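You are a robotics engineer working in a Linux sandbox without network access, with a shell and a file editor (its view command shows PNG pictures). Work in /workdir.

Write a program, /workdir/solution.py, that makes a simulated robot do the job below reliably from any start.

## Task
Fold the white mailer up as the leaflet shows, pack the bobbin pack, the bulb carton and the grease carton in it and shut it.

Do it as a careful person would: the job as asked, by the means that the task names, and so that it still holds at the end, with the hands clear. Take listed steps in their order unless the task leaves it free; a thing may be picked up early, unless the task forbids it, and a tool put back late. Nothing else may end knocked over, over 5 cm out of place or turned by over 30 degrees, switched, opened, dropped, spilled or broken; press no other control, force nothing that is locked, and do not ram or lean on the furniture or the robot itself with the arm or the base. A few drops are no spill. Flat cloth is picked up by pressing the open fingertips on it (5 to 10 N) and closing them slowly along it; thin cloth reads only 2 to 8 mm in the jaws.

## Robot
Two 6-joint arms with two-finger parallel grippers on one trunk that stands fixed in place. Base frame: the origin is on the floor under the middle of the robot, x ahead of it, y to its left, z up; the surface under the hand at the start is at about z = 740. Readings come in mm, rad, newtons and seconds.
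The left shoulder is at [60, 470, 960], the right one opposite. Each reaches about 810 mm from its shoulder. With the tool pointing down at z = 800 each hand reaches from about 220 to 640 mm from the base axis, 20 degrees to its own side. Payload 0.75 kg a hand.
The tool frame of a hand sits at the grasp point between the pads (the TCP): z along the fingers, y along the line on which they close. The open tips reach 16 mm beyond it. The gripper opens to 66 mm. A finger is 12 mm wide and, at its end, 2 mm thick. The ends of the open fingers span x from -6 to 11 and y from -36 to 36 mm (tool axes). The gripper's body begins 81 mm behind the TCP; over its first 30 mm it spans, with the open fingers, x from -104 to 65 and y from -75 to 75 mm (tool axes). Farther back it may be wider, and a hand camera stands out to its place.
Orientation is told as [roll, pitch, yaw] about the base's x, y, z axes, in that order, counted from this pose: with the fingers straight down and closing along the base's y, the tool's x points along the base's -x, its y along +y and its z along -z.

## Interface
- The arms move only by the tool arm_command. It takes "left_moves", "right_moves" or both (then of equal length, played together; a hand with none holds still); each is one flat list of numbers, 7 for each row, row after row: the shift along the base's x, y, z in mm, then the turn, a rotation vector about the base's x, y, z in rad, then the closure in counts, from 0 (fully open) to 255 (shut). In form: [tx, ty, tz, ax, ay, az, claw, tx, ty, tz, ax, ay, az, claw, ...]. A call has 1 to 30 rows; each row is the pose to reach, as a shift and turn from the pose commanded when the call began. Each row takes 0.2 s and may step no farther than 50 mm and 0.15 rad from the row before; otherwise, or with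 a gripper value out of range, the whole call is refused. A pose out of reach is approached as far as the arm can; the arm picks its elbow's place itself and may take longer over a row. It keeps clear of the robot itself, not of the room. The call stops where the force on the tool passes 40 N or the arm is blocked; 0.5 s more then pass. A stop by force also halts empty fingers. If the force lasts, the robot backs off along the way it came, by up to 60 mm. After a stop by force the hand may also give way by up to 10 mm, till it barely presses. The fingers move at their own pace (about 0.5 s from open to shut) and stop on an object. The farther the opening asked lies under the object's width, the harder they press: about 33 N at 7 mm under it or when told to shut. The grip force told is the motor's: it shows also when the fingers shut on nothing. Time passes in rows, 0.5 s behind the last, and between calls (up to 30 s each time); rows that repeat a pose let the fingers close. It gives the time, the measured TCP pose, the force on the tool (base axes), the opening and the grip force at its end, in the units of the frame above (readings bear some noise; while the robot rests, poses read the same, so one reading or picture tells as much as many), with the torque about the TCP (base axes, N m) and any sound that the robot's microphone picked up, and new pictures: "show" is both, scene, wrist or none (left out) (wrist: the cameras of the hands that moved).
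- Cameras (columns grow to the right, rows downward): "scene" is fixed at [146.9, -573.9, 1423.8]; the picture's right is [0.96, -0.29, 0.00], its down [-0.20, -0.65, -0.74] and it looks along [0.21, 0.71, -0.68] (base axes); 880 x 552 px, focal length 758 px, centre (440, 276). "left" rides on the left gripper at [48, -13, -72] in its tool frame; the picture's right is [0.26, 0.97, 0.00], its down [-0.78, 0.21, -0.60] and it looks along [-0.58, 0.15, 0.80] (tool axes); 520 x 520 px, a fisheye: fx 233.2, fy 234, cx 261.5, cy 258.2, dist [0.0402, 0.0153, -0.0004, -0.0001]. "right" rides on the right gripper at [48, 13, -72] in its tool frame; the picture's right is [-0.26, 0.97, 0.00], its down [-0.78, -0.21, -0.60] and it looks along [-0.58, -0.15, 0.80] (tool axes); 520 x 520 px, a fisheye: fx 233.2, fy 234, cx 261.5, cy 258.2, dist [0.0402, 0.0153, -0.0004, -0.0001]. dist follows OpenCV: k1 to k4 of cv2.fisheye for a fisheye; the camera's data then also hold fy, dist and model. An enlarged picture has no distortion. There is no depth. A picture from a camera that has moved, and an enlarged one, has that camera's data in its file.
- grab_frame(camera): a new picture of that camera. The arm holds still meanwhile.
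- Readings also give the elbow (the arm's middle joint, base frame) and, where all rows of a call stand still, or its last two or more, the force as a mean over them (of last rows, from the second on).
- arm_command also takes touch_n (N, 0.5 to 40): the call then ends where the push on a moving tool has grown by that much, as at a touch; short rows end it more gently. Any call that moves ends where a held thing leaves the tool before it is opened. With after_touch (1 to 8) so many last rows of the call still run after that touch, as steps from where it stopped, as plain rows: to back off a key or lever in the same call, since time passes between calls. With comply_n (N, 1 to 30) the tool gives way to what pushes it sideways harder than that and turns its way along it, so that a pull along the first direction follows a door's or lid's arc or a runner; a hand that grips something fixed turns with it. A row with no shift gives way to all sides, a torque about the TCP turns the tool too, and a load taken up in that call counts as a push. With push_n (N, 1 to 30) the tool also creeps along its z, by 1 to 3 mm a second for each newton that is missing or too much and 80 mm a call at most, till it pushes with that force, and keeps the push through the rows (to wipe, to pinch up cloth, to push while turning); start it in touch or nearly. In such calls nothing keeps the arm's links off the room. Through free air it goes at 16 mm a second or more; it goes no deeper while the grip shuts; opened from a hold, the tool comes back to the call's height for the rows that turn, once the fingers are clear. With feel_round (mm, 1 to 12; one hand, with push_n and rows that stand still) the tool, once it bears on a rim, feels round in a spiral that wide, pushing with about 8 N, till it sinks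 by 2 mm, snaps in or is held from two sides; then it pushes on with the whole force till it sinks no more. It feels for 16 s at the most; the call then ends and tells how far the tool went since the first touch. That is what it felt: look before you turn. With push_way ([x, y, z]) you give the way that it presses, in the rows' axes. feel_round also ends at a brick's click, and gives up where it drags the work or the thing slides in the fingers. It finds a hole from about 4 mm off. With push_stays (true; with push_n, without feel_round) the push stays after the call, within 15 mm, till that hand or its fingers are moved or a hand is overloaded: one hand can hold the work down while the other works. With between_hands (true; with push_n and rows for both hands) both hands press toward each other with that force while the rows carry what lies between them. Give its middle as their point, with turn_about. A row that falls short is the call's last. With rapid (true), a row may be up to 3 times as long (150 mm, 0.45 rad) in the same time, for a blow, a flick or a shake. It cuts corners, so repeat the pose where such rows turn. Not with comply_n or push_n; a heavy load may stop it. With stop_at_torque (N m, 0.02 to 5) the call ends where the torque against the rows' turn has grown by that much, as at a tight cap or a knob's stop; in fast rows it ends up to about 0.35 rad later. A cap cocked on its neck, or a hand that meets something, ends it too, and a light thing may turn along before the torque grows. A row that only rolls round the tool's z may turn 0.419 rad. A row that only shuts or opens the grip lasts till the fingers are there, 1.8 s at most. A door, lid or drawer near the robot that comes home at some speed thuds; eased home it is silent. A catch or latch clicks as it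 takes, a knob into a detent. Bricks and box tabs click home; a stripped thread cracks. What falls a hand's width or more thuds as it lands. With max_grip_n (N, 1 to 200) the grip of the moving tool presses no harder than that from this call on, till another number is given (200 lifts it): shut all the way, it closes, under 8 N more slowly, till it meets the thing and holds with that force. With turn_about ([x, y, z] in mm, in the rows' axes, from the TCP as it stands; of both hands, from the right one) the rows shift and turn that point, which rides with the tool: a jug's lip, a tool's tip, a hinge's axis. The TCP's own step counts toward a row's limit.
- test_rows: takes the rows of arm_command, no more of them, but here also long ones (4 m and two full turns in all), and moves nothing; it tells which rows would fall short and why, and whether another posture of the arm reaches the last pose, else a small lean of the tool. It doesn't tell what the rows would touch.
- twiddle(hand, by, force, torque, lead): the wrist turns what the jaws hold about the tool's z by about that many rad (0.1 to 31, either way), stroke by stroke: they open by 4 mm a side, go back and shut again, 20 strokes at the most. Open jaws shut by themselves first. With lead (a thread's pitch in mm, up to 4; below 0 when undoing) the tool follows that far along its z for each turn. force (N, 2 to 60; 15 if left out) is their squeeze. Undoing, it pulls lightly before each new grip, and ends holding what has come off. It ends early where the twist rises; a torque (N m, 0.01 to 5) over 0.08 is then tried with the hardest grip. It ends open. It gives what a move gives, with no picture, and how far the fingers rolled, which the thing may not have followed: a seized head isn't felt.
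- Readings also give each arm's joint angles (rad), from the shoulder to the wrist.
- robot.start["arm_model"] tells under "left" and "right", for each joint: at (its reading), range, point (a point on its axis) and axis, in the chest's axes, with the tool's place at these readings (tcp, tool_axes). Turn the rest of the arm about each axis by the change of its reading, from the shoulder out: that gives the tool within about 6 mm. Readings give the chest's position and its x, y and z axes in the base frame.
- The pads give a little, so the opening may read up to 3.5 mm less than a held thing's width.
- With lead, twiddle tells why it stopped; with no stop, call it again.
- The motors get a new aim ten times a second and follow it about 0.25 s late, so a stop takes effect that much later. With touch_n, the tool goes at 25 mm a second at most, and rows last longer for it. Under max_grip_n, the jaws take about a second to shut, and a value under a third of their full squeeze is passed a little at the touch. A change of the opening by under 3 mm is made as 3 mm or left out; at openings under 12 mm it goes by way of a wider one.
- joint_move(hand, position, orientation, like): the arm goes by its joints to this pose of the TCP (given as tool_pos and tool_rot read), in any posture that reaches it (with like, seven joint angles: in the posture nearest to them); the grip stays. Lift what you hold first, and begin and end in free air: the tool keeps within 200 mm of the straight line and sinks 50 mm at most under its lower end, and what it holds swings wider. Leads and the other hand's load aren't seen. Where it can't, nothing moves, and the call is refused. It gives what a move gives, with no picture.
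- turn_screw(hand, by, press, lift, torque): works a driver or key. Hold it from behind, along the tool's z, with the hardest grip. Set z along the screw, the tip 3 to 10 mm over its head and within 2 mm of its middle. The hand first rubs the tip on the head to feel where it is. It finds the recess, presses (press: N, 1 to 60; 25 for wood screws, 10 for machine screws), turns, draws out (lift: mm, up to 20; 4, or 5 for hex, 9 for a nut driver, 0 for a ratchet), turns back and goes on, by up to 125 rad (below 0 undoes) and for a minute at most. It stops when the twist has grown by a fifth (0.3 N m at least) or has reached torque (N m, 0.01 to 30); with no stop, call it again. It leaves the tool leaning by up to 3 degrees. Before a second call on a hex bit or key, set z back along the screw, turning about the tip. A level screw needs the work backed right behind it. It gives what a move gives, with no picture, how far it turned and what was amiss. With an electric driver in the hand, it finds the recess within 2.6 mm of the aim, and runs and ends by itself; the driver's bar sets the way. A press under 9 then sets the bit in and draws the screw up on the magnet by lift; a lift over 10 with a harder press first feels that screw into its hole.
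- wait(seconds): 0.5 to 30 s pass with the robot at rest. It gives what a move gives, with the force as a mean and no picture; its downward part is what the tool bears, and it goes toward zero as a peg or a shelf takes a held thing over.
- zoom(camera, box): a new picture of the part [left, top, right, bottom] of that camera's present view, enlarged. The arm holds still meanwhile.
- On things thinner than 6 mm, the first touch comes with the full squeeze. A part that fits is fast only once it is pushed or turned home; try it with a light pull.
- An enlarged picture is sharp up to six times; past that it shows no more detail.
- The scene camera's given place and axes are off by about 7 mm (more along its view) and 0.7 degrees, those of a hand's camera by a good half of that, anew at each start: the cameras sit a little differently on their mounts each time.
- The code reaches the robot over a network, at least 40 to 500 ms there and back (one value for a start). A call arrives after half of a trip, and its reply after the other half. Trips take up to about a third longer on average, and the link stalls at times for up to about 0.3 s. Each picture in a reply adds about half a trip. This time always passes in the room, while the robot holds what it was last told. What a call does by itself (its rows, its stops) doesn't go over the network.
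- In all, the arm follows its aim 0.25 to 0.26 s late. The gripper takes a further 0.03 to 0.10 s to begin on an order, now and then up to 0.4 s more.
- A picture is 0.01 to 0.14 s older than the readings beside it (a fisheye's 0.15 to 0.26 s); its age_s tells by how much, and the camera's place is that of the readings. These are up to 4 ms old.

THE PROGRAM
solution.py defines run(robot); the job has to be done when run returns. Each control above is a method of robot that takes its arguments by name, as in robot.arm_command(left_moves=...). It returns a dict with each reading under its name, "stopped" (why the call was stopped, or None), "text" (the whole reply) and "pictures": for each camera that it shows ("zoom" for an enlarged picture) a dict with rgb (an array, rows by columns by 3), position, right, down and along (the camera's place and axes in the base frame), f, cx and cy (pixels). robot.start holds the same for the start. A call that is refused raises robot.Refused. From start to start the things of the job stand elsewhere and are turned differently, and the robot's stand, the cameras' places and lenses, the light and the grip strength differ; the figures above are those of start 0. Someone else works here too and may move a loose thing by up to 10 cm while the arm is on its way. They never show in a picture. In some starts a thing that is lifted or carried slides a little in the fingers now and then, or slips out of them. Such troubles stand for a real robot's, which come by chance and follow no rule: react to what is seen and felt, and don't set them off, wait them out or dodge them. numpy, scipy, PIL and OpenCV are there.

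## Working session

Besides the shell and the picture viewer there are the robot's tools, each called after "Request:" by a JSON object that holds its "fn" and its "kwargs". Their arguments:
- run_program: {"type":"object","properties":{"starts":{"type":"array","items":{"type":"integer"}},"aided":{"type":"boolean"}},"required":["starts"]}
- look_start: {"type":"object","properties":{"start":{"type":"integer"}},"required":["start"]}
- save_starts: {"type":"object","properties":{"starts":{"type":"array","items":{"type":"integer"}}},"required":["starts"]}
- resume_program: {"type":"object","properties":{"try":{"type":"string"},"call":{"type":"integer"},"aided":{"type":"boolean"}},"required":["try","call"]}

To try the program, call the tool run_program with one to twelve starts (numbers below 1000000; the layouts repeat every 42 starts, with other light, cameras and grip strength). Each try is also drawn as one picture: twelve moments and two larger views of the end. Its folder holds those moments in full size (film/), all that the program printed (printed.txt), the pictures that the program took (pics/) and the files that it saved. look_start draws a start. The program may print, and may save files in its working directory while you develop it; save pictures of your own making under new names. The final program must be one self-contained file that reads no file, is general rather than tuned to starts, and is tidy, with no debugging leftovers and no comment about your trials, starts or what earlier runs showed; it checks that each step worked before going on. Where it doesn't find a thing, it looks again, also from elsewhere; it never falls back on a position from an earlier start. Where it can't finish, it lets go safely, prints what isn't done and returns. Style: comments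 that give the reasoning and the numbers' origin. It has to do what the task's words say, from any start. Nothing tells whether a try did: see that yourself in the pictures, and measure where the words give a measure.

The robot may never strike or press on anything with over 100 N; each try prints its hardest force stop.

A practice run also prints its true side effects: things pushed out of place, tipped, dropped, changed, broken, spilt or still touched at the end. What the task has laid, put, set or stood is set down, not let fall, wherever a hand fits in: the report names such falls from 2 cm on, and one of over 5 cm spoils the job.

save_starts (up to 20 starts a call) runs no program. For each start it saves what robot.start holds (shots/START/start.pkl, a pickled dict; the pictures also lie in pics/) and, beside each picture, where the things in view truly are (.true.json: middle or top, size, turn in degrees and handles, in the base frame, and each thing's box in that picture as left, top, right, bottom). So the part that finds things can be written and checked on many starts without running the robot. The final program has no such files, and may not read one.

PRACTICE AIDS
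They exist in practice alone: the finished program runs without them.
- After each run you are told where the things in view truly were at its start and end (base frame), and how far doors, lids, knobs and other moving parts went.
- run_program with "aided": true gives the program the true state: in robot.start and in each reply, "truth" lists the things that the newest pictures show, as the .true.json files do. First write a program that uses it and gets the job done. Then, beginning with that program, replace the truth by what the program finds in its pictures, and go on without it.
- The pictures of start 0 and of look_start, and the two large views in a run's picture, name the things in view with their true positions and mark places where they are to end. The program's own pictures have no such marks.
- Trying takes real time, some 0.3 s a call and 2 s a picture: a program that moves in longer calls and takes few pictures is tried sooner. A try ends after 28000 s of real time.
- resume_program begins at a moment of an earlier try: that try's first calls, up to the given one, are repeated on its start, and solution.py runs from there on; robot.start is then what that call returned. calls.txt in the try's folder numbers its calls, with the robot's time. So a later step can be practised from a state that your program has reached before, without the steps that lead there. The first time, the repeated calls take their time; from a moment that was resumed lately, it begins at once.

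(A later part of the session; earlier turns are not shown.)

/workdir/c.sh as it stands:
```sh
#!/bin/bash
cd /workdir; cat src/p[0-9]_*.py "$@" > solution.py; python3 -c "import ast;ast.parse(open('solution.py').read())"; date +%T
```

Request:
{"fn": "run_program", "kwargs": {"starts": [21,23,24,25,27,28], "aided": true}}

```text
start 21: the program ran to its end; ended at 1810 s after 655 calls; force stops 0; side effects: none; picture: runs/101_start21/film.png
truly, at the start (base frame, mm): white mailer middle [367.0, 243.0, 741.0], turned -69.0 degrees; bobbin pack middle [389.0, -91.0, 748.0], turned 42.0 degrees; white mailer inside top [371.0, 245.0, 743.0], turned -69.0 degrees; bulb carton middle [532.0, -39.0, 753.0], turned 160.0 degrees; grease carton middle [447.0, -188.0, 750.0], turned 47.0 degrees; white mailer front wall middle [292.0, 215.0, 741.0], turned to 0.0 degrees (shut 90.0, open 0.0); white mailer right outer wall middle [406.0, 140.0, 741.0], turned to -0.0 degrees (shut 90.0, open 0.0); white mailer back wall middle [443.0, 272.0, 741.0], turned to -0.0 degrees (shut 90.0, open 0.0); white mailer right front ear middle [330.0, 118.0, 741.0], turned to -0.0 degrees (shut 90.0, open 0.0); white mailer right wall top middle [417.0, 113.0, 741.0], turned to 0.0 degrees (shut 90.0, open 0.0); white mailer right back ear middle [478.0, 175.0, 741.0], turned to 0.0 degrees (shut 90.0, open 0.0); white mailer left outer wall middle [328.0, 346.0, 741.0], turned to -0.0 degrees (shut 90.0, open 0.0); white mailer left front ear middle [256.0, 312.0, 741.0], turned to -0.0 degrees (shut 90.0, open 0.0); white mailer right inner wall middle [427.0, 85.0, 741.0], turned to 0.0 degrees (shut 90.0, open 0.0); white mailer left back ear middle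 [404.0, 368.0, 741.0], turned to 0.0 degrees (shut 90.0, open 0.0); white mailer left wall top middle [317.0, 374.0, 741.0], turned to 0.0 degrees (shut 90.0, open 0.0)
truly, at the end (base frame, mm): white mailer middle [370.0, 11.0, 741.0], turned -83.0 degrees; white mailer right wall top middle [379.0, -69.0, 795.0], turned to 87.1 degrees (shut 90.0, open 0.0); white mailer right outer wall middle [380.0, -72.0, 768.0], turned to 89.5 degrees (shut 90.0, open 0.0); white mailer right inner wall middle [379.0, -65.0, 769.0], turned to 92.1 degrees (shut 90.0, open 0.0); white mailer right lid wing middle [378.0, -61.0, 773.0], turned to 90.0 degrees (shut 90.0, open 0.0); white mailer lid middle [370.0, 11.0, 792.0], turned to 91.3 degrees (shut 90.0, open 0.0); white mailer front wall middle [316.0, 4.0, 768.0], turned to 89.2 degrees (shut 90.0, open 0.0); white mailer tuck flap middle [319.0, 4.0, 767.0], turned to 88.2 degrees (shut 90.0, open 0.0); white mailer left wall top middle [360.0, 90.0, 795.0], turned to 87.7 degrees (shut 90.0, open 0.0); white mailer left outer wall middle [360.0, 94.0, 768.0], turned to 89.5 degrees (shut 90.0, open 0.0); white mailer back wall middle [423.0, 17.0, 768.0], turned to 91.2 degrees (shut 90.0, open 0.0); white mailer left inner wall middle [360.0, 86.0, 769.0], turned to 91.6 degrees (shut 90.0, open 0.0); white mailer left lid wing middle [361.0, 83.0, 773.0], turned to 88.8 degrees (shut 90.0, open 0.0)
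truly, parts that move: white mailer front wall turns from 90 (shut) to 0 (open) degrees: 0 at the start, 0 to 146.2 on the way, 89.2 at the end; white mailer right outer wall turns from 90 (shut) to 0 (open) degrees: -0 at the start, -0.2 to 90.5 on the way, 89.5 at the end; white mailer back wall turns from 90 (shut) to 0 (open) degrees: -0 at the start, -0 to 147.9 on the way, 91.2 at the end; white mailer right front ear turns from 90 (shut) to 0 (open) degrees: -0 at the start, -22.3 to 138.6 on the way, 89.5 at the end; white mailer right wall top turns from 90 (shut) to 0 (open) degrees: 0 at the start, -1 to 90.5 on the way, 87.1 at the end; white mailer right back ear turns from 90 (shut) to 0 (open) degrees: 0 at the start, -27.8 to 145.2 on the way, 89.5 at the end; white mailer left outer wall turns from 90 (shut) to 0 (open) degrees: -0 at the start, -0.2 to 90.5 on the way, 89.5 at the end; white mailer left front ear turns from 90 (shut) to 0 (open) degrees: -0 at the start, -22.3 to 141.5 on the way, 89.5 at the end
50   cal [367.2 244.2 -69.1] [ 0.2  1.2 -0.1] [18]
160   cal [314.5 116.1 -86.8] [-0.5  1.1  0.2] [18, 14]
655 1:59 2:169 3:215 4:268 5:296 6:314 7:351 8:376 9:421 10:473 11:490 12:512 13:534 14:572 15:595 16:617 17:651 front89 back91 lid91 flap88 feL90 beL90 oL90 tL88 iL92 wL89 feR90 beR90 oR90 tR87 iR92 wR90

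start 23: the program ran to its end; ended at 1811 s after 658 calls; force stops 0; side effects: none; picture: runs/101_start23/film.png
truly, at the start (base frame, mm): white mailer middle [350.0, 103.0, 741.0], turned -63.0 degrees; bobbin pack middle [561.0, -25.0, 748.0], turned 104.0 degrees; white mailer inside top [353.0, 105.0, 743.0], turned -63.0 degrees; bulb carton middle [469.0, -217.0, 753.0], turned -131.0 degrees; grease carton middle [318.0, -195.0, 750.0], turned -103.0 degrees; white mailer front wall middle [278.0, 67.0, 741.0], turned to 0.0 degrees (shut 90.0, open 0.0); white mailer left outer wall middle [300.0, 201.0, 741.0], turned to -0.0 degrees (shut 90.0, open 0.0); white mailer back wall middle [422.0, 140.0, 741.0], turned to -0.0 degrees (shut 90.0, open 0.0); white mailer left front ear middle [232.0, 160.0, 741.0], turned to -0.0 degrees (shut 90.0, open 0.0); white mailer left back ear middle [373.0, 231.0, 741.0], turned to 0.0 degrees (shut 90.0, open 0.0); white mailer left wall top middle [286.0, 228.0, 741.0], turned to 0.0 degrees (shut 90.0, open 0.0); white mailer right outer wall middle [400.0, 5.0, 741.0], turned to -0.0 degrees (shut 90.0, open 0.0); white mailer left inner wall middle [273.0, 254.0, 741.0], turned to 0.0 degrees (shut 90.0, open 0.0); white mailer right front ear middle [326.0, -25.0, 741.0], turned to -0.0 degrees (shut 90.0, open 0.0); white mailer right back ear middle [467.0, 47.0, 741.0], turned to 0.0 degrees (shut 90.0, open 0.0); white mailer right wall top middle [413.0, -21.0, 741.0], turned to 0.0 degrees (shut 90.0, open 0.0)
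truly, at the end (base frame, mm): white mailer right wall top middle [373.0, -65.0, 795.0], turned to 87.3 degrees (shut 90.0, open 0.0); white mailer right outer wall middle [373.0, -68.0, 768.0], turned to 89.5 degrees (shut 90.0, open 0.0); white mailer right inner wall middle [373.0, -61.0, 769.0], turned to 91.9 degrees (shut 90.0, open 0.0); white mailer right lid wing middle [372.0, -56.0, 773.0], turned to 90.6 degrees (shut 90.0, open 0.0); white mailer lid middle [365.0, 15.0, 792.0], turned to 91.4 degrees (shut 90.0, open 0.0); white mailer front wall middle [310.0, 9.0, 768.0], turned to 89.3 degrees (shut 90.0, open 0.0); white mailer left wall top middle [356.0, 95.0, 795.0], turned to 88.2 degrees (shut 90.0, open 0.0); white mailer tuck flap middle [313.0, 9.0, 767.0], turned to 88.1 degrees (shut 90.0, open 0.0); white mailer left outer wall middle [355.0, 98.0, 768.0], turned to 89.5 degrees (shut 90.0, open 0.0); white mailer left inner wall middle [356.0, 91.0, 769.0], turned to 91.1 degrees (shut 90.0, open 0.0); white mailer left lid wing middle [357.0, 87.0, 773.0], turned to 89.8 degrees (shut 90.0, open 0.0); white mailer back wall middle [418.0, 21.0, 768.0], turned to 91.2 degrees (shut 90.0, open 0.0)
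truly, parts that move: white mailer front wall turns from 90 (shut) to 0 (open) degrees: 0 at the start, 0 to 145.5 on the way, 89.3 at the end; white mailer left outer wall turns from 90 (shut) to 0 (open) degrees: -0 at the start, -0.2 to 90.4 on the way, 89.5 at the end; white mailer back wall turns from 90 (shut) to 0 (open) degrees: -0 at the start, -0 to 147.5 on the way, 91.2 at the end; white mailer left front ear turns from 90 (shut) to 0 (open) degrees: -0 at the start, -20.3 to 142.1 on the way, 89.5 at the end; white mailer left back ear turns from 90 (shut) to 0 (open) degrees: 0 at the start, -27.4 to 142.2 on the way, 89.5 at the end; white mailer left wall top turns from 90 (shut) to 0 (open) degrees: 0 at the start, -0.5 to 98.5 on the way, 88.2 at the end; white mailer right outer wall turns from 90 (shut) to 0 (open) degrees: -0 at the start, -0.2 to 90.1 on the way, 89.5 at the end; white mailer left inner wall turns from 90 (shut) to 0 (open) degrees: 0 at the start, 0 to 109.7 on the way, 91.1 at the end
51   cal [346.  102.2 -63.3] [-4.  -0.8 -0.3] [18]
151   cal [313.8 116.8 -86.6] [-2.2 -0.2 -0.6] [18, 14]
658 1:60 2:160 3:206 4:276 5:306 6:325 7:363 8:389 9:434 10:484 11:507 12:524 13:543 14:581 15:604 16:623 17:654 front89 back91 lid91 flap88 feL90 beL90 oL90 tL88 iL91 wL90 feR90 beR90 oR90 tR87 iR92 wR91

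start 24: the program ran to its end; ended at 1861 s after 636 calls; force stops 0; side effects: none; picture: runs/101_start24/film.png
truly, at the start (base frame, mm): white mailer middle [351.0, 172.0, 741.0], turned -110.0 degrees; bobbin pack middle [508.0, -62.0, 748.0], turned 144.0 degrees; white mailer inside top [355.0, 171.0, 743.0], turned -110.0 degrees; bulb carton middle [353.0, -120.0, 753.0], turned 103.0 degrees; grease carton middle [443.0, -190.0, 750.0], turned 130.0 degrees; white mailer left outer wall middle [389.0, 276.0, 741.0], turned to -0.0 degrees (shut 90.0, open 0.0); white mailer left front ear middle [312.0, 297.0, 741.0], turned to -0.0 degrees (shut 90.0, open 0.0); white mailer front wall middle [276.0, 200.0, 741.0], turned to 0.0 degrees (shut 90.0, open 0.0); white mailer left wall top middle [399.0, 304.0, 741.0], turned to 0.0 degrees (shut 90.0, open 0.0); white mailer left back ear middle [461.0, 243.0, 741.0], turned to 0.0 degrees (shut 90.0, open 0.0); white mailer back wall middle [427.0, 145.0, 741.0], turned to -0.0 degrees (shut 90.0, open 0.0); white mailer left inner wall middle [409.0, 331.0, 741.0], turned to 0.0 degrees (shut 90.0, open 0.0); white mailer right outer wall middle [314.0, 69.0, 741.0], turned to -0.0 degrees (shut 90.0, open 0.0); white mailer right front ear middle [242.0, 102.0, 741.0], turned to -0.0 degrees (shut 90.0, open 0.0); white mailer left lid wing middle [533.0, 204.0, 741.0], turned to 0.0 degrees (shut 90.0, open 0.0); white mailer lid middle [501.0, 118.0, 741.0], turned to -0.0 degrees (shut 90.0, open 0.0)
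truly, at the end (base frame, mm): white mailer middle [368.0, 19.0, 741.0], turned -81.0 degrees; white mailer right wall top middle [380.0, -60.0, 795.0], turned to 87.0 degrees (shut 90.0, open 0.0); white mailer right outer wall middle [381.0, -63.0, 768.0], turned to 89.5 degrees (shut 90.0, open 0.0); white mailer right inner wall middle [380.0, -56.0, 769.0], turned to 92.3 degrees (shut 90.0, open 0.0); white mailer right lid wing middle [379.0, -52.0, 773.0], turned to 89.2 degrees (shut 90.0, open 0.0); white mailer left wall top middle [356.0, 99.0, 795.0], turned to 86.2 degrees (shut 90.0, open 0.0); white mailer lid middle [369.0, 19.0, 792.0], turned to 91.4 degrees (shut 90.0, open 0.0); white mailer front wall middle [314.0, 11.0, 768.0], turned to 89.3 degrees (shut 90.0, open 0.0); white mailer tuck flap middle [317.0, 12.0, 767.0], turned to 88.1 degrees (shut 90.0, open 0.0); white mailer left outer wall middle [356.0, 102.0, 768.0], turned to 89.5 degrees (shut 90.0, open 0.0); white mailer left inner wall middle [357.0, 95.0, 769.0], turned to 93.0 degrees (shut 90.0, open 0.0); white mailer left lid wing middle [358.0, 91.0, 773.0], turned to 88.8 degrees (shut 90.0, open 0.0); white mailer back wall middle [421.0, 27.0, 768.0], turned to 91.2 degrees (shut 90.0, open 0.0)
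truly, parts that move: white mailer left outer wall turns from 90 (shut) to 0 (open) degrees: -0 at the start, -0.2 to 90.4 on the way, 89.5 at the end; white mailer left front ear turns from 90 (shut) to 0 (open) degrees: -0 at the start, -20.4 to 143.3 on the way, 89.5 at the end; white mailer front wall turns from 90 (shut) to 0 (open) degrees: 0 at the start, 0 to 145.5 on the way, 89.3 at the end; white mailer left wall top turns from 90 (shut) to 0 (open) degrees: 0 at the start, 0 to 99.1 on the way, 86.2 at the end; white mailer left back ear turns from 90 (shut) to 0 (open) degrees: 0 at the start, -27 to 137.5 on the way, 89.5 at the end; white mailer back wall turns from 90 (shut) to 0 (open) degrees: -0 at the start, -0.1 to 147.4 on the way, 91.2 at the end; white mailer left inner wall turns from 90 (shut) to 0 (open) degrees: 0 at the start, -0.1 to 109.2 on the way, 93 at the end; white mailer right outer wall turns from 90 (shut) to 0 (open) degrees: -0 at the start, -0.2 to 90.3 on the way, 89.5 at the end
48   cal [ 347.2  174.3 -109.7] [-3.8  2.3  0.3] [18]
150   cal [315.  116.4 -91.2] [-4.   2.4 -0.2] [18, 14]
636 1:57 2:159 3:206 4:258 5:290 6:307 7:344 8:369 9:412 10:461 11:480 12:493 13:512 14:550 15:573 16:601 17:632 front89 back91 lid91 flap88 feL90 beL90 oL90 tL86 iL93 wL89 feR90 beR90 oR90 tR87 iR92 wR89

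start 25: the program ran to its end; ended at 1892 s after 615 calls; force stops 0; side effects: none; picture: runs/101_start25/film.png
truly, at the start (base frame, mm): white mailer middle [357.0, 223.0, 741.0], turned -88.0 degrees; bobbin pack middle [328.0, -225.0, 748.0], turned -170.0 degrees; white mailer inside top [361.0, 223.0, 743.0], turned -88.0 degrees; bulb carton middle [442.0, -22.0, 753.0], turned -161.0 degrees; grease carton middle [426.0, -132.0, 750.0], turned 8.0 degrees; white mailer left back ear middle [433.0, 329.0, 741.0], turned to 0.0 degrees (shut 90.0, open 0.0); white mailer left lid wing middle [515.0, 320.0, 741.0], turned to 0.0 degrees (shut 90.0, open 0.0); white mailer back wall middle [438.0, 226.0, 741.0], turned to -0.0 degrees (shut 90.0, open 0.0); white mailer left outer wall middle [354.0, 333.0, 741.0], turned to -0.0 degrees (shut 90.0, open 0.0); white mailer lid middle [517.0, 229.0, 741.0], turned to -0.0 degrees (shut 90.0, open 0.0); white mailer left wall top middle [353.0, 363.0, 741.0], turned to 0.0 degrees (shut 90.0, open 0.0); white mailer right inner wall middle [363.0, 54.0, 741.0], turned to 0.0 degrees (shut 90.0, open 0.0); white mailer left inner wall middle [352.0, 392.0, 741.0], turned to 0.0 degrees (shut 90.0, open 0.0); white mailer tuck flap middle [592.0, 232.0, 741.0], turned to -0.0 degrees (shut 90.0, open 0.0); white mailer right wall top middle [362.0, 84.0, 741.0], turned to 0.0 degrees (shut 90.0, open 0.0); white mailer left front ear middle [275.0, 324.0, 741.0], turned to -0.0 degrees (shut 90.0, open 0.0)
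truly, at the end (base frame, mm): white mailer middle [372.0, 19.0, 741.0], turned -84.0 degrees; white mailer right wall top middle [381.0, -61.0, 795.0], turned to 86.9 degrees (shut 90.0, open 0.0); white mailer right outer wall middle [381.0, -64.0, 768.0], turned to 89.5 degrees (shut 90.0, open 0.0); white mailer right inner wall middle [381.0, -57.0, 769.0], turned to 92.3 degrees (shut 90.0, open 0.0); white mailer right lid wing middle [380.0, -53.0, 773.0], turned to 90.8 degrees (shut 90.0, open 0.0); white mailer left wall top middle [363.0, 98.0, 795.0], turned to 87.6 degrees (shut 90.0, open 0.0); white mailer lid middle [373.0, 19.0, 792.0], turned to 91.4 degrees (shut 90.0, open 0.0); white mailer front wall middle [318.0, 13.0, 768.0], turned to 89.3 degrees (shut 90.0, open 0.0); white mailer tuck flap middle [321.0, 13.0, 767.0], turned to 88.1 degrees (shut 90.0, open 0.0); white mailer left outer wall middle [363.0, 102.0, 768.0], turned to 89.5 degrees (shut 90.0, open 0.0); white mailer left inner wall middle [364.0, 95.0, 769.0], turned to 91.6 degrees (shut 90.0, open 0.0); white mailer left lid wing middle [364.0, 91.0, 773.0], turned to 88.8 degrees (shut 90.0, open 0.0); white mailer back wall middle [425.0, 25.0, 768.0], turned to 91.1 degrees (shut 90.0, open 0.0)
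truly, parts that move: white mailer left back ear turns from 90 (shut) to 0 (open) degrees: 0 at the start, -26.6 to 139.5 on the way, 89.5 at the end; white mailer left lid wing turns from 90 (shut) to 0 (open) degrees: 0 at the start, -14.9 to 149.3 on the way, 88.8 at the end; white mailer back wall turns from 90 (shut) to 0 (open) degrees: -0 at the start, -0 to 147.3 on the way, 91.1 at the end; white mailer left outer wall turns from 90 (shut) to 0 (open) degrees: -0 at the start, -0.2 to 90.4 on the way, 89.5 at the end; white mailer lid turns from 90 (shut) to 0 (open) degrees: -0 at the start, -1.3 to 91.4 on the way, 91.4 at the end; white mailer left wall top turns from 90 (shut) to 0 (open) degrees: 0 at the start, 0 to 98.4 on the way, 87.6 at the end; white mailer right inner wall turns from 90 (shut) to 0 (open) degrees: 0 at the start, 0 to 108.5 on the way, 92.3 at the end; white mailer left inner wall turns from 90 (shut) to 0 (open) degrees: 0 at the start, 0 to 109.5 on the way, 91.6 at the end
52   cal [353.3 224.3 -87.9] [-3.7  1.3  0.1] [18]
146   cal [320.9 118.6 -85.3] [-3.1  2.6 -0.3] [18, 14]
615 1:61 2:155 3:203 4:254 5:285 6:302 7:341 8:366 9:412 10:462 11:478 12:492 13:505 14:538 15:558 16:580 17:611 front89 back91 lid91 flap88 feL90 beL90 oL90 tL88 iL92 wL89 feR90 beR90 oR90 tR87 iR92 wR91

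start 27: the program ran to its end; ended at 1820 s after 575 calls; force stops 0; side effects: none; picture: runs/101_start27/film.png
truly, at the start (base frame, mm): white mailer middle [361.0, 107.0, 741.0], turned -87.0 degrees; bobbin pack middle [309.0, -142.0, 748.0], turned 90.0 degrees; white mailer inside top [365.0, 108.0, 743.0], turned -87.0 degrees; bulb carton middle [431.0, -185.0, 753.0], turned 161.0 degrees; grease carton middle [517.0, -123.0, 750.0], turned 111.0 degrees; white mailer left outer wall middle [356.0, 217.0, 741.0], turned to -0.0 degrees (shut 90.0, open 0.0); white mailer left back ear middle [435.0, 214.0, 741.0], turned to 0.0 degrees (shut 90.0, open 0.0); white mailer left wall top middle [354.0, 247.0, 741.0], turned to 0.0 degrees (shut 90.0, open 0.0); white mailer back wall middle [442.0, 111.0, 741.0], turned to -0.0 degrees (shut 90.0, open 0.0); white mailer left front ear middle [277.0, 207.0, 741.0], turned to -0.0 degrees (shut 90.0, open 0.0); white mailer left inner wall middle [353.0, 276.0, 741.0], turned to 0.0 degrees (shut 90.0, open 0.0); white mailer front wall middle [281.0, 104.0, 741.0], turned to 0.0 degrees (shut 90.0, open 0.0); white mailer left lid wing middle [517.0, 206.0, 741.0], turned to 0.0 degrees (shut 90.0, open 0.0); white mailer lid middle [520.0, 115.0, 741.0], turned to -0.0 degrees (shut 90.0, open 0.0); white mailer right outer wall middle [366.0, -2.0, 741.0], turned to -0.0 degrees (shut 90.0, open 0.0); white mailer right back ear middle [445.0, 8.0, 741.0], turned to 0.0 degrees (shut 90.0, open 0.0)
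truly, at the end (base frame, mm): white mailer middle [348.0, 24.0, 741.0], turned -82.0 degrees; white mailer right wall top middle [359.0, -55.0, 795.0], turned to 82.6 degrees (shut 90.0, open 0.0); white mailer right outer wall middle [359.0, -58.0, 768.0], turned to 89.5 degrees (shut 90.0, open 0.0); white mailer right inner wall middle [358.0, -51.0, 769.0], turned to 96.6 degrees (shut 90.0, open 0.0); white mailer right lid wing middle [358.0, -47.0, 773.0], turned to 89.0 degrees (shut 90.0, open 0.0); white mailer left wall top middle [337.0, 104.0, 795.0], turned to 88.0 degrees (shut 90.0, open 0.0); white mailer lid middle [349.0, 24.0, 792.0], turned to 91.3 degrees (shut 90.0, open 0.0); white mailer left outer wall middle [337.0, 107.0, 768.0], turned to 89.5 degrees (shut 90.0, open 0.0); white mailer front wall middle [294.0, 17.0, 768.0], turned to 89.3 degrees (shut 90.0, open 0.0); white mailer tuck flap middle [297.0, 17.0, 767.0], turned to 88.2 degrees (shut 90.0, open 0.0); white mailer left inner wall middle [338.0, 100.0, 769.0], turned to 91.2 degrees (shut 90.0, open 0.0); white mailer left lid wing middle [339.0, 96.0, 773.0], turned to 88.8 degrees (shut 90.0, open 0.0); white mailer back wall middle [401.0, 32.0, 768.0], turned to 91.2 degrees (shut 90.0, open 0.0)
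truly, parts that move: white mailer left outer wall turns from 90 (shut) to 0 (open) degrees: -0 at the start, -0.2 to 90.5 on the way, 89.5 at the end; white mailer left back ear turns from 90 (shut) to 0 (open) degrees: 0 at the start, -22.3 to 140.3 on the way, 89.5 at the end; white mailer left wall top turns from 90 (shut) to 0 (open) degrees: 0 at the start, 0 to 98.5 on the way, 88 at the end; white mailer back wall turns from 90 (shut) to 0 (open) degrees: -0 at the start, -0 to 145.8 on the way, 91.2 at the end; white mailer left front ear turns from 90 (shut) to 0 (open) degrees: -0 at the start, -27.8 to 142.5 on the way, 89.5 at the end; white mailer left inner wall turns from 90 (shut) to 0 (open) degrees: 0 at the start, 0 to 109 on the way, 91.2 at the end; white mailer front wall turns from 90 (shut) to 0 (open) degrees: 0 at the start, 0 to 148.5 on the way, 89.3 at the end; white mailer left lid wing turns from 90 (shut) to 0 (open) degrees: 0 at the start, -16.6 to 148.2 on the way, 88.8 at the end
49   cal [366.8 105.9 -88. ] [ 5.8 -1.1 -1. ] [18]
113   cal [319.7 115.7 -86.6] [ 6.7 -1.3 -0.6] [18, 14]
575 1:58 2:122 3:167 4:205 5:234 6:251 7:287 8:312 9:354 10:401 11:423 12:440 13:460 14:495 15:518 16:537 17:571 front89 back91 lid91 flap88 feL90 beL90 oL90 tL88 iL91 wL89 feR90 beR90 oR90 tR83 iR97 wR89

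start 28: the program ran to its end; ended at 1935 s after 669 calls; force stops 0; side effects: none; picture: runs/101_start28/film.png
truly, at the start (base frame, mm): white mailer middle [402.0, 322.0, 741.0], turned -100.0 degrees; bobbin pack middle [405.0, 59.0, 748.0], turned -158.0 degrees; white mailer inside top [406.0, 321.0, 743.0], turned -100.0 degrees; bulb carton middle [294.0, 31.0, 753.0], turned -112.0 degrees; grease carton middle [495.0, -37.0, 750.0], turned -9.0 degrees; white mailer left front ear middle [343.0, 438.0, 741.0], turned to -0.0 degrees (shut 90.0, open 0.0); white mailer front wall middle [323.0, 336.0, 741.0], turned to 0.0 degrees (shut 90.0, open 0.0); white mailer left outer wall middle [422.0, 430.0, 741.0], turned to -0.0 degrees (shut 90.0, open 0.0); white mailer left wall top middle [427.0, 459.0, 741.0], turned to 0.0 degrees (shut 90.0, open 0.0); white mailer left inner wall middle [432.0, 488.0, 741.0], turned to 0.0 degrees (shut 90.0, open 0.0); white mailer left back ear middle [499.0, 410.0, 741.0], turned to 0.0 degrees (shut 90.0, open 0.0); white mailer back wall middle [482.0, 307.0, 741.0], turned to -0.0 degrees (shut 90.0, open 0.0); white mailer right front ear middle [306.0, 234.0, 741.0], turned to -0.0 degrees (shut 90.0, open 0.0); white mailer right outer wall middle [383.0, 213.0, 741.0], turned to -0.0 degrees (shut 90.0, open 0.0); white mailer right wall top middle [378.0, 184.0, 741.0], turned to 0.0 degrees (shut 90.0, open 0.0); white mailer right back ear middle [462.0, 206.0, 741.0], turned to 0.0 degrees (shut 90.0, open 0.0)
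truly, at the end (base frame, mm): white mailer middle [359.0, 10.0, 741.0], turned -84.0 degrees; white mailer right wall top middle [368.0, -69.0, 795.0], turned to 85.1 degrees (shut 90.0, open 0.0); white mailer right outer wall middle [368.0, -73.0, 768.0], turned to 89.5 degrees (shut 90.0, open 0.0); white mailer right inner wall middle [367.0, -66.0, 769.0], turned to 94.1 degrees (shut 90.0, open 0.0); white mailer right lid wing middle [367.0, -61.0, 773.0], turned to 89.7 degrees (shut 90.0, open 0.0); white mailer lid middle [360.0, 11.0, 792.0], turned to 91.3 degrees (shut 90.0, open 0.0); white mailer front wall middle [305.0, 5.0, 768.0], turned to 89.2 degrees (shut 90.0, open 0.0); white mailer tuck flap middle [308.0, 5.0, 767.0], turned to 88.2 degrees (shut 90.0, open 0.0); white mailer left wall top middle [351.0, 90.0, 795.0], turned to 86.6 degrees (shut 90.0, open 0.0); white mailer left outer wall middle [351.0, 94.0, 768.0], turned to 89.5 degrees (shut 90.0, open 0.0); white mailer left inner wall middle [352.0, 86.0, 769.0], turned to 92.6 degrees (shut 90.0, open 0.0); white mailer back wall middle [413.0, 16.0, 768.0], turned to 91.2 degrees (shut 90.0, open 0.0); white mailer left lid wing middle [352.0, 82.0, 773.0], turned to 89.3 degrees (shut 90.0, open 0.0)
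truly, parts that move: white mailer left front ear turns from 90 (shut) to 0 (open) degrees: -0 at the start, -20.8 to 142.8 on the way, 89.5 at the end; white mailer front wall turns from 90 (shut) to 0 (open) degrees: 0 at the start, 0 to 145.7 on the way, 89.2 at the end; white mailer left outer wall turns from 90 (shut) to 0 (open) degrees: -0 at the start, -0.2 to 90.5 on the way, 89.5 at the end; white mailer left wall top turns from 90 (shut) to 0 (open) degrees: 0 at the start, 0 to 99 on the way, 86.6 at the end; white mailer left inner wall turns from 90 (shut) to 0 (open) degrees: 0 at the start, 0 to 109.3 on the way, 92.6 at the end; white mailer left back ear turns from 90 (shut) to 0 (open) degrees: 0 at the start, -27.2 to 142.7 on the way, 89.5 at the end; white mailer back wall turns from 90 (shut) to 0 (open) degrees: -0 at the start, -0 to 147.5 on the way, 91.2 at the end; white mailer right front ear turns from 90 (shut) to 0 (open) degrees: -0 at the start, -20.8 to 141.3 on the way, 89.5 at the end
54   cal [398.2 324.8 -99.5] [-3.8  2.8  0.5] [18]
156   cal [321.7 118.2 -85.1] [-1.3  3.2  0.9] [18, 14]
669 1:63 2:179 3:220 4:273 5:303 6:323 7:361 8:386 9:427 10:478 11:498 12:528 13:552 14:586 15:609 16:631 17:665 front89 back91 lid91 flap88 feL90 beL90 oL90 tL87 iL93 wL89 feR90 beR90 oR90 tR85 iR94 wR90
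```

```bash
cd /workdir; grep -h "JUMP\| ! \|PRINT" runs/101_start*/log.txt | grep -v "cal\|click" | cut -c1-150; for d in runs/101_start*; do echo $d $(grep -oh "\(BOB\|BUL\|GRE\):[-0-9:]*" $d/log.txt | tr '\n' ' '); done
```

```text
399 JUMP white mailer [ 0.  0. 28.] to [367.0, 109.0, 770.0]
402 JUMP white mailer [  2.  -1. -28.] to [369.0, 109.0, 742.0]
449 JUMP white mailer [-1. -1. 28.] to [383.0, 58.0, 770.0]
452 JUMP white mailer [  3.   2. -28.] to [388.0, 59.0, 742.0]
545 JUMP bobbin pack [ 13. -53.  -4.] to [386.0, 5.0, 752.0]
545 JUMP bulb carton [ -8. -57.  -4.] to [384.0, -35.0, 756.0]
545 JUMP grease carton [ 38. -46.  -4.] to [386.0, 54.0, 753.0]
655 PRINT 1:59 2:169 3:215 4:268 5:296 6:314 7:351 8:376 9:421 10:473 11:490 12:512 13:534 14:572 15:595 16:617 17:651 front89 back91 lid91 flap88 feL
413 JUMP white mailer [-1.  2. 26.] to [368.0, 114.0, 768.0]
416 JUMP white mailer [  0.  -2. -26.] to [369.0, 113.0, 742.0]
462 JUMP white mailer [-2. -2. 26.] to [385.0, 60.0, 768.0]
465 JUMP white mailer [  3.   2. -25.] to [389.0, 61.0, 743.0]
517 JUMP bulb carton [ 4.  7. 17.] to [470.0, -215.0, 770.0]
537 JUMP grease carton [ 3.  5. 16.] to [321.0, -192.0, 766.0]
554 JUMP bobbin pack [ 16. -48.  -3.] to [388.0, 9.0, 752.0]
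554 JUMP bulb carton [ -5. -54.  -3.] to [388.0, -32.0, 756.0]
554 JUMP grease carton [ 40. -39.  -3.] to [383.0, 60.0, 753.0]
658 PRINT 1:60 2:160 3:206 4:276 5:306 6:325 7:363 8:389 9:434 10:484 11:507 12:524 13:543 14:581 15:604 16:623 17:654 front89 back91 lid91 flap88 feL
389 JUMP white mailer [ 0.  0. 29.] to [371.0, 108.0, 770.0]
392 JUMP white mailer [  2.  -1. -28.] to [373.0, 108.0, 742.0]
438 JUMP white mailer [-1. -3. 28.] to [383.0, 59.0, 770.0]
441 JUMP white mailer [  1.   3. -28.] to [385.0, 61.0, 742.0]
523 JUMP bobbin pack [ 13. -46.  -1.] to [387.0, 1.0, 751.0]
523 JUMP bulb carton [ -6. -52.  -1.] to [388.0, -37.0, 756.0]
523 JUMP grease carton [ 36. -37.   0.] to [383.0, 50.0, 753.0]
636 PRINT 1:57 2:159 3:206 4:258 5:290 6:307 7:344 8:369 9:412 10:461 11:480 12:493 13:512 14:550 15:573 16:601 17:632 front89 back91 lid91 flap88 feL
70 JUMP bulb carton [ 4.  3. 16.] to [444.0, -20.0, 769.0]
83 JUMP grease carton [-1. -1. 14.] to [425.0, -133.0, 764.0]
389 JUMP white mailer [ 1.  1. 29.] to [372.0, 106.0, 771.0]
392 JUMP white mailer [  2.  -1. -29.] to [373.0, 105.0, 742.0]
440 JUMP white mailer [-1. -1. 27.] to [384.0, 58.0, 769.0]
443 JUMP white mailer [  2.   1. -28.] to [387.0, 58.0, 742.0]
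500 JUMP grease carton [ 1.  3. 15.] to [430.0, -158.0, 765.0]
514 JUMP bobbin pack [ 15. -46.  -1.] to [388.0, 12.0, 751.0]
514 JUMP bulb carton [ -6. -53.  -1.] to [390.0, -32.0, 756.0]
514 JUMP grease carton [ 39. -38.   0.] to [383.0, 62.0, 753.0]
615 PRINT 1:61 2:155 3:203 4:254 5:285 6:302 7:341 8:366 9:412 10:462 11:478 12:492 13:505 14:538 15:558 16:580 17:611 front89 back91 lid91 flap88 feL
332 JUMP white mailer [ 1.  2. 29.] to [363.0, 112.0, 770.0]
335 JUMP white mailer [  1.  -2. -28.] to [364.0, 110.0, 742.0]
379 JUMP white mailer [-1. -2. 27.] to [375.0, 61.0, 768.0]
382 JUMP white mailer [  3.   2. -27.] to [379.0, 62.0, 742.0]
415 JUMP bobbin pack [ 3.  3. 16.] to [313.0, -138.0, 766.0]
452 JUMP grease carton [-2. -2. 14.] to [514.0, -126.0, 764.0]
468 JUMP bobbin pack [ 13. -42.  -1.] to [372.0, 15.0, 751.0]
468 JUMP bulb carton [ -7. -47.  -1.] to [374.0, -26.0, 756.0]
468 JUMP grease carton [ 36. -33.   0.] to [367.0, 64.0, 753.0]
575 PRINT 1:58 2:122 3:167 4:205 5:234 6:251 7:287 8:312 9:354 10:401 11:423 12:440 13:460 14:495 15:518 16:537 17:571 front89 back91 lid91 flap88 feL
106 JUMP grease carton [  1. -15.   0.] to [407.0, -99.0, 750.0]
406 JUMP white mailer [ 0.  2. 28.] to [369.0, 106.0, 770.0]
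409 JUMP white mailer [  2.   0. -28.] to [371.0, 107.0, 742.0]
455 JUMP white mailer [-1. -2. 27.] to [385.0, 54.0, 769.0]
458 JUMP white mailer [  3.   0. -27.] to [388.0, 53.0, 742.0]
523 JUMP bulb carton [ 3.  1. 18.] to [460.0, -93.0, 771.0]
544 JUMP grease carton [-1. -1. 17.] to [658.0, 292.0, 767.0]
561 JUMP bobbin pack [  9. -43.  -1.] to [382.0, 3.0, 751.0]
561 JUMP bulb carton [-11. -51.  -1.] to [386.0, -36.0, 756.0]
561 JUMP grease carton [ 35. -36.   0.] to [381.0, 54.0, 753.0]
669 PRINT 1:63 2:179 3:220 4:273 5:303 6:323 7:361 8:386 9:427 10:478 11:498 12:528 13:552 14:586 15:609 16:631 17:665 front89 back91 lid91 flap88 feL
runs/101_start21 BOB:5:4:29 BOB:3:5:14 BOB:2:7:11 BUL:42:7:36 BUL:45:5:33 BUL:41:5:34 BUL:44:3:18 GRE:-43:5:34 GRE:-39:5:33 GRE:-42:8:34 GRE:-41:10:19 BOB:5:7:11 GRE:-43:10:13 BOB:5:7:15 GRE:-44:10:16 BOB:5:8:12 GRE:-44:11:13 BUL:45:0:16 BOB:5:5:11 GRE:-44:8:13 BUL:48:1:16 GRE:-45:11:13
runs/101_start23 BOB:2:3:30 BOB:3:4:15 BOB:3:4:11 BUL:43:3:23 BUL:46:4:16 GRE:-40:3:37 GRE:-42:5:21 GRE:-48:4:13 BOB:4:6:15 BUL:45:4:19 GRE:-47:5:16 BOB:4:6:12 BUL:45:3:16 GRE:-47:4:13 GRE:-50:4:13 GRE:-53:5:13
runs/101_start24 BOB:3:3:32 BOB:3:4:13 BUL:40:3:38 BUL:43:5:20 BOB:-4:4:11 BUL:46:4:16 GRE:-35:2:33 GRE:-38:6:36 GRE:-37:3:33 GRE:-39:3:36 BOB:4:4:11 GRE:-38:5:20 BUL:43:3:16 GRE:-44:3:13 BOB:4:2:11 BUL:43:-1:16 GRE:-43:-0:13 GRE:-46:2:13 BUL:46:2:16 GRE:-49:4:13
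runs/101_start25 BOB:3:4:25 BOB:3:4:11 BUL:41:2:38 BUL:44:2:19 BOB:-2:5:11 BUL:46:2:16 GRE:-39:5:36 GRE:-45:6:20 BOB:4:7:11 GRE:-47:6:13 BUL:48:6:17 BUL:47:4:18 BUL:50:6:16 BUL:53:6:16
runs/101_start27 BOB:5:2:32 BOB:3:2:16 BOB:3:2:11 BUL:43:3:21 BOB:-1:3:11 BUL:45:2:16 GRE:-37:-0:31 GRE:-36:2:37 GRE:-40:2:36 GRE:-42:3:21 BOB:2:3:11 GRE:-47:3:13 BUL:44:-0:16 BUL:48:1:16 GRE:-50:3:13
runs/101_start28 BOB:1:4:30 BOB:0:4:11 BUL:43:7:20 BUL:47:6:16 GRE:-43:6:34 GRE:-41:6:20 BOB:4:3:11 BUL:44:6:16 GRE:-47:5:13 BUL:44:3:16 GRE:-47:2:13 BUL:47:6:16 GRE:-50:5:13 BOB:5:0:11 BUL:50:6:16
```

View /workdir/runs/101_start27/film.png

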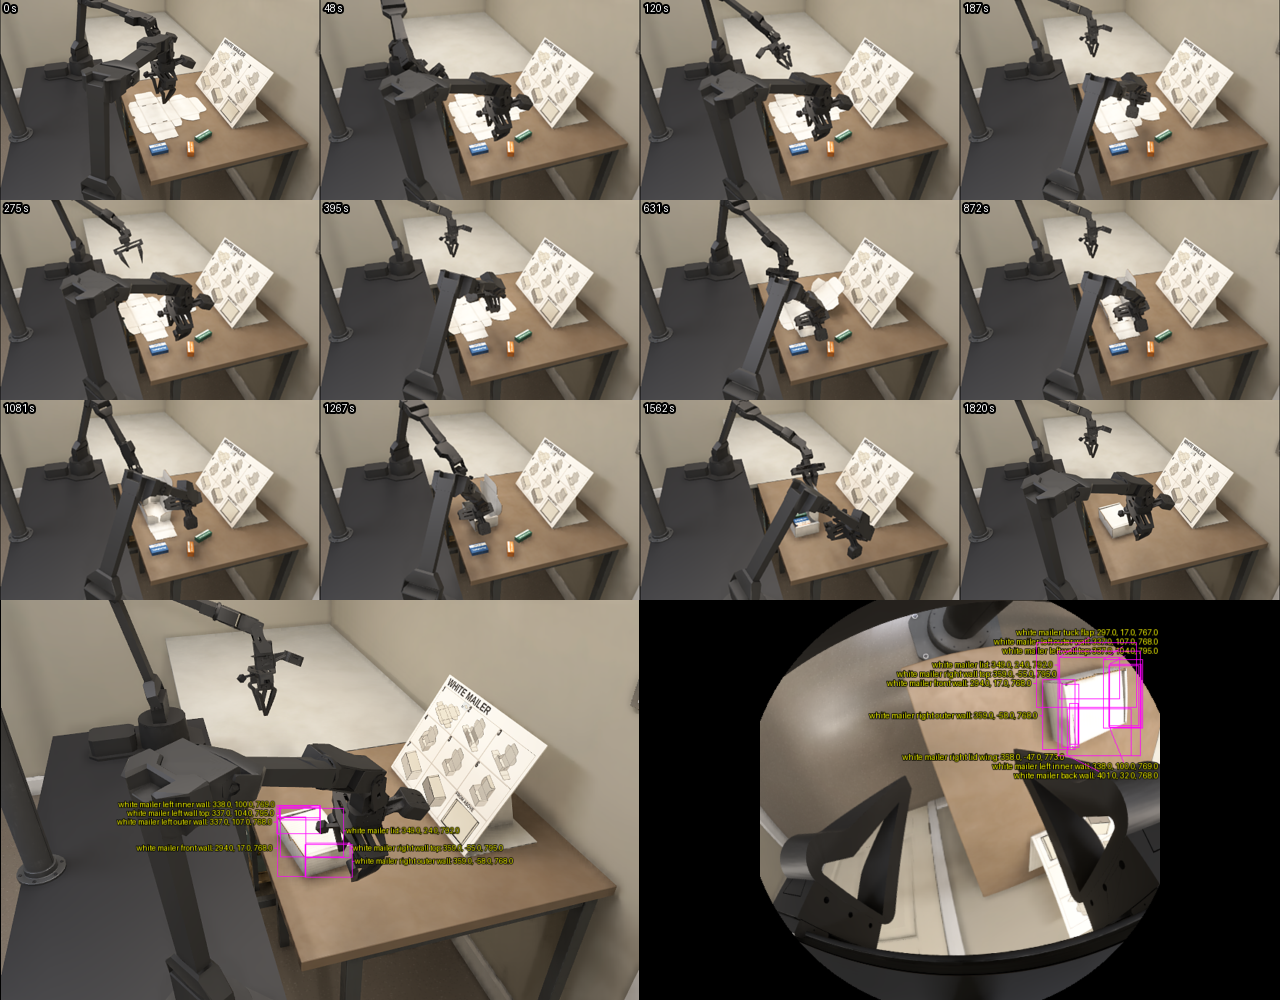

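```bash
cd /workdir && ./c.sh && wc -l solution.py && cp solution.py tmp/final_v1.py && grep -n "truth\|pickle\|open(" solution.py
```

```text
15:41:04
2341 solution.py
```

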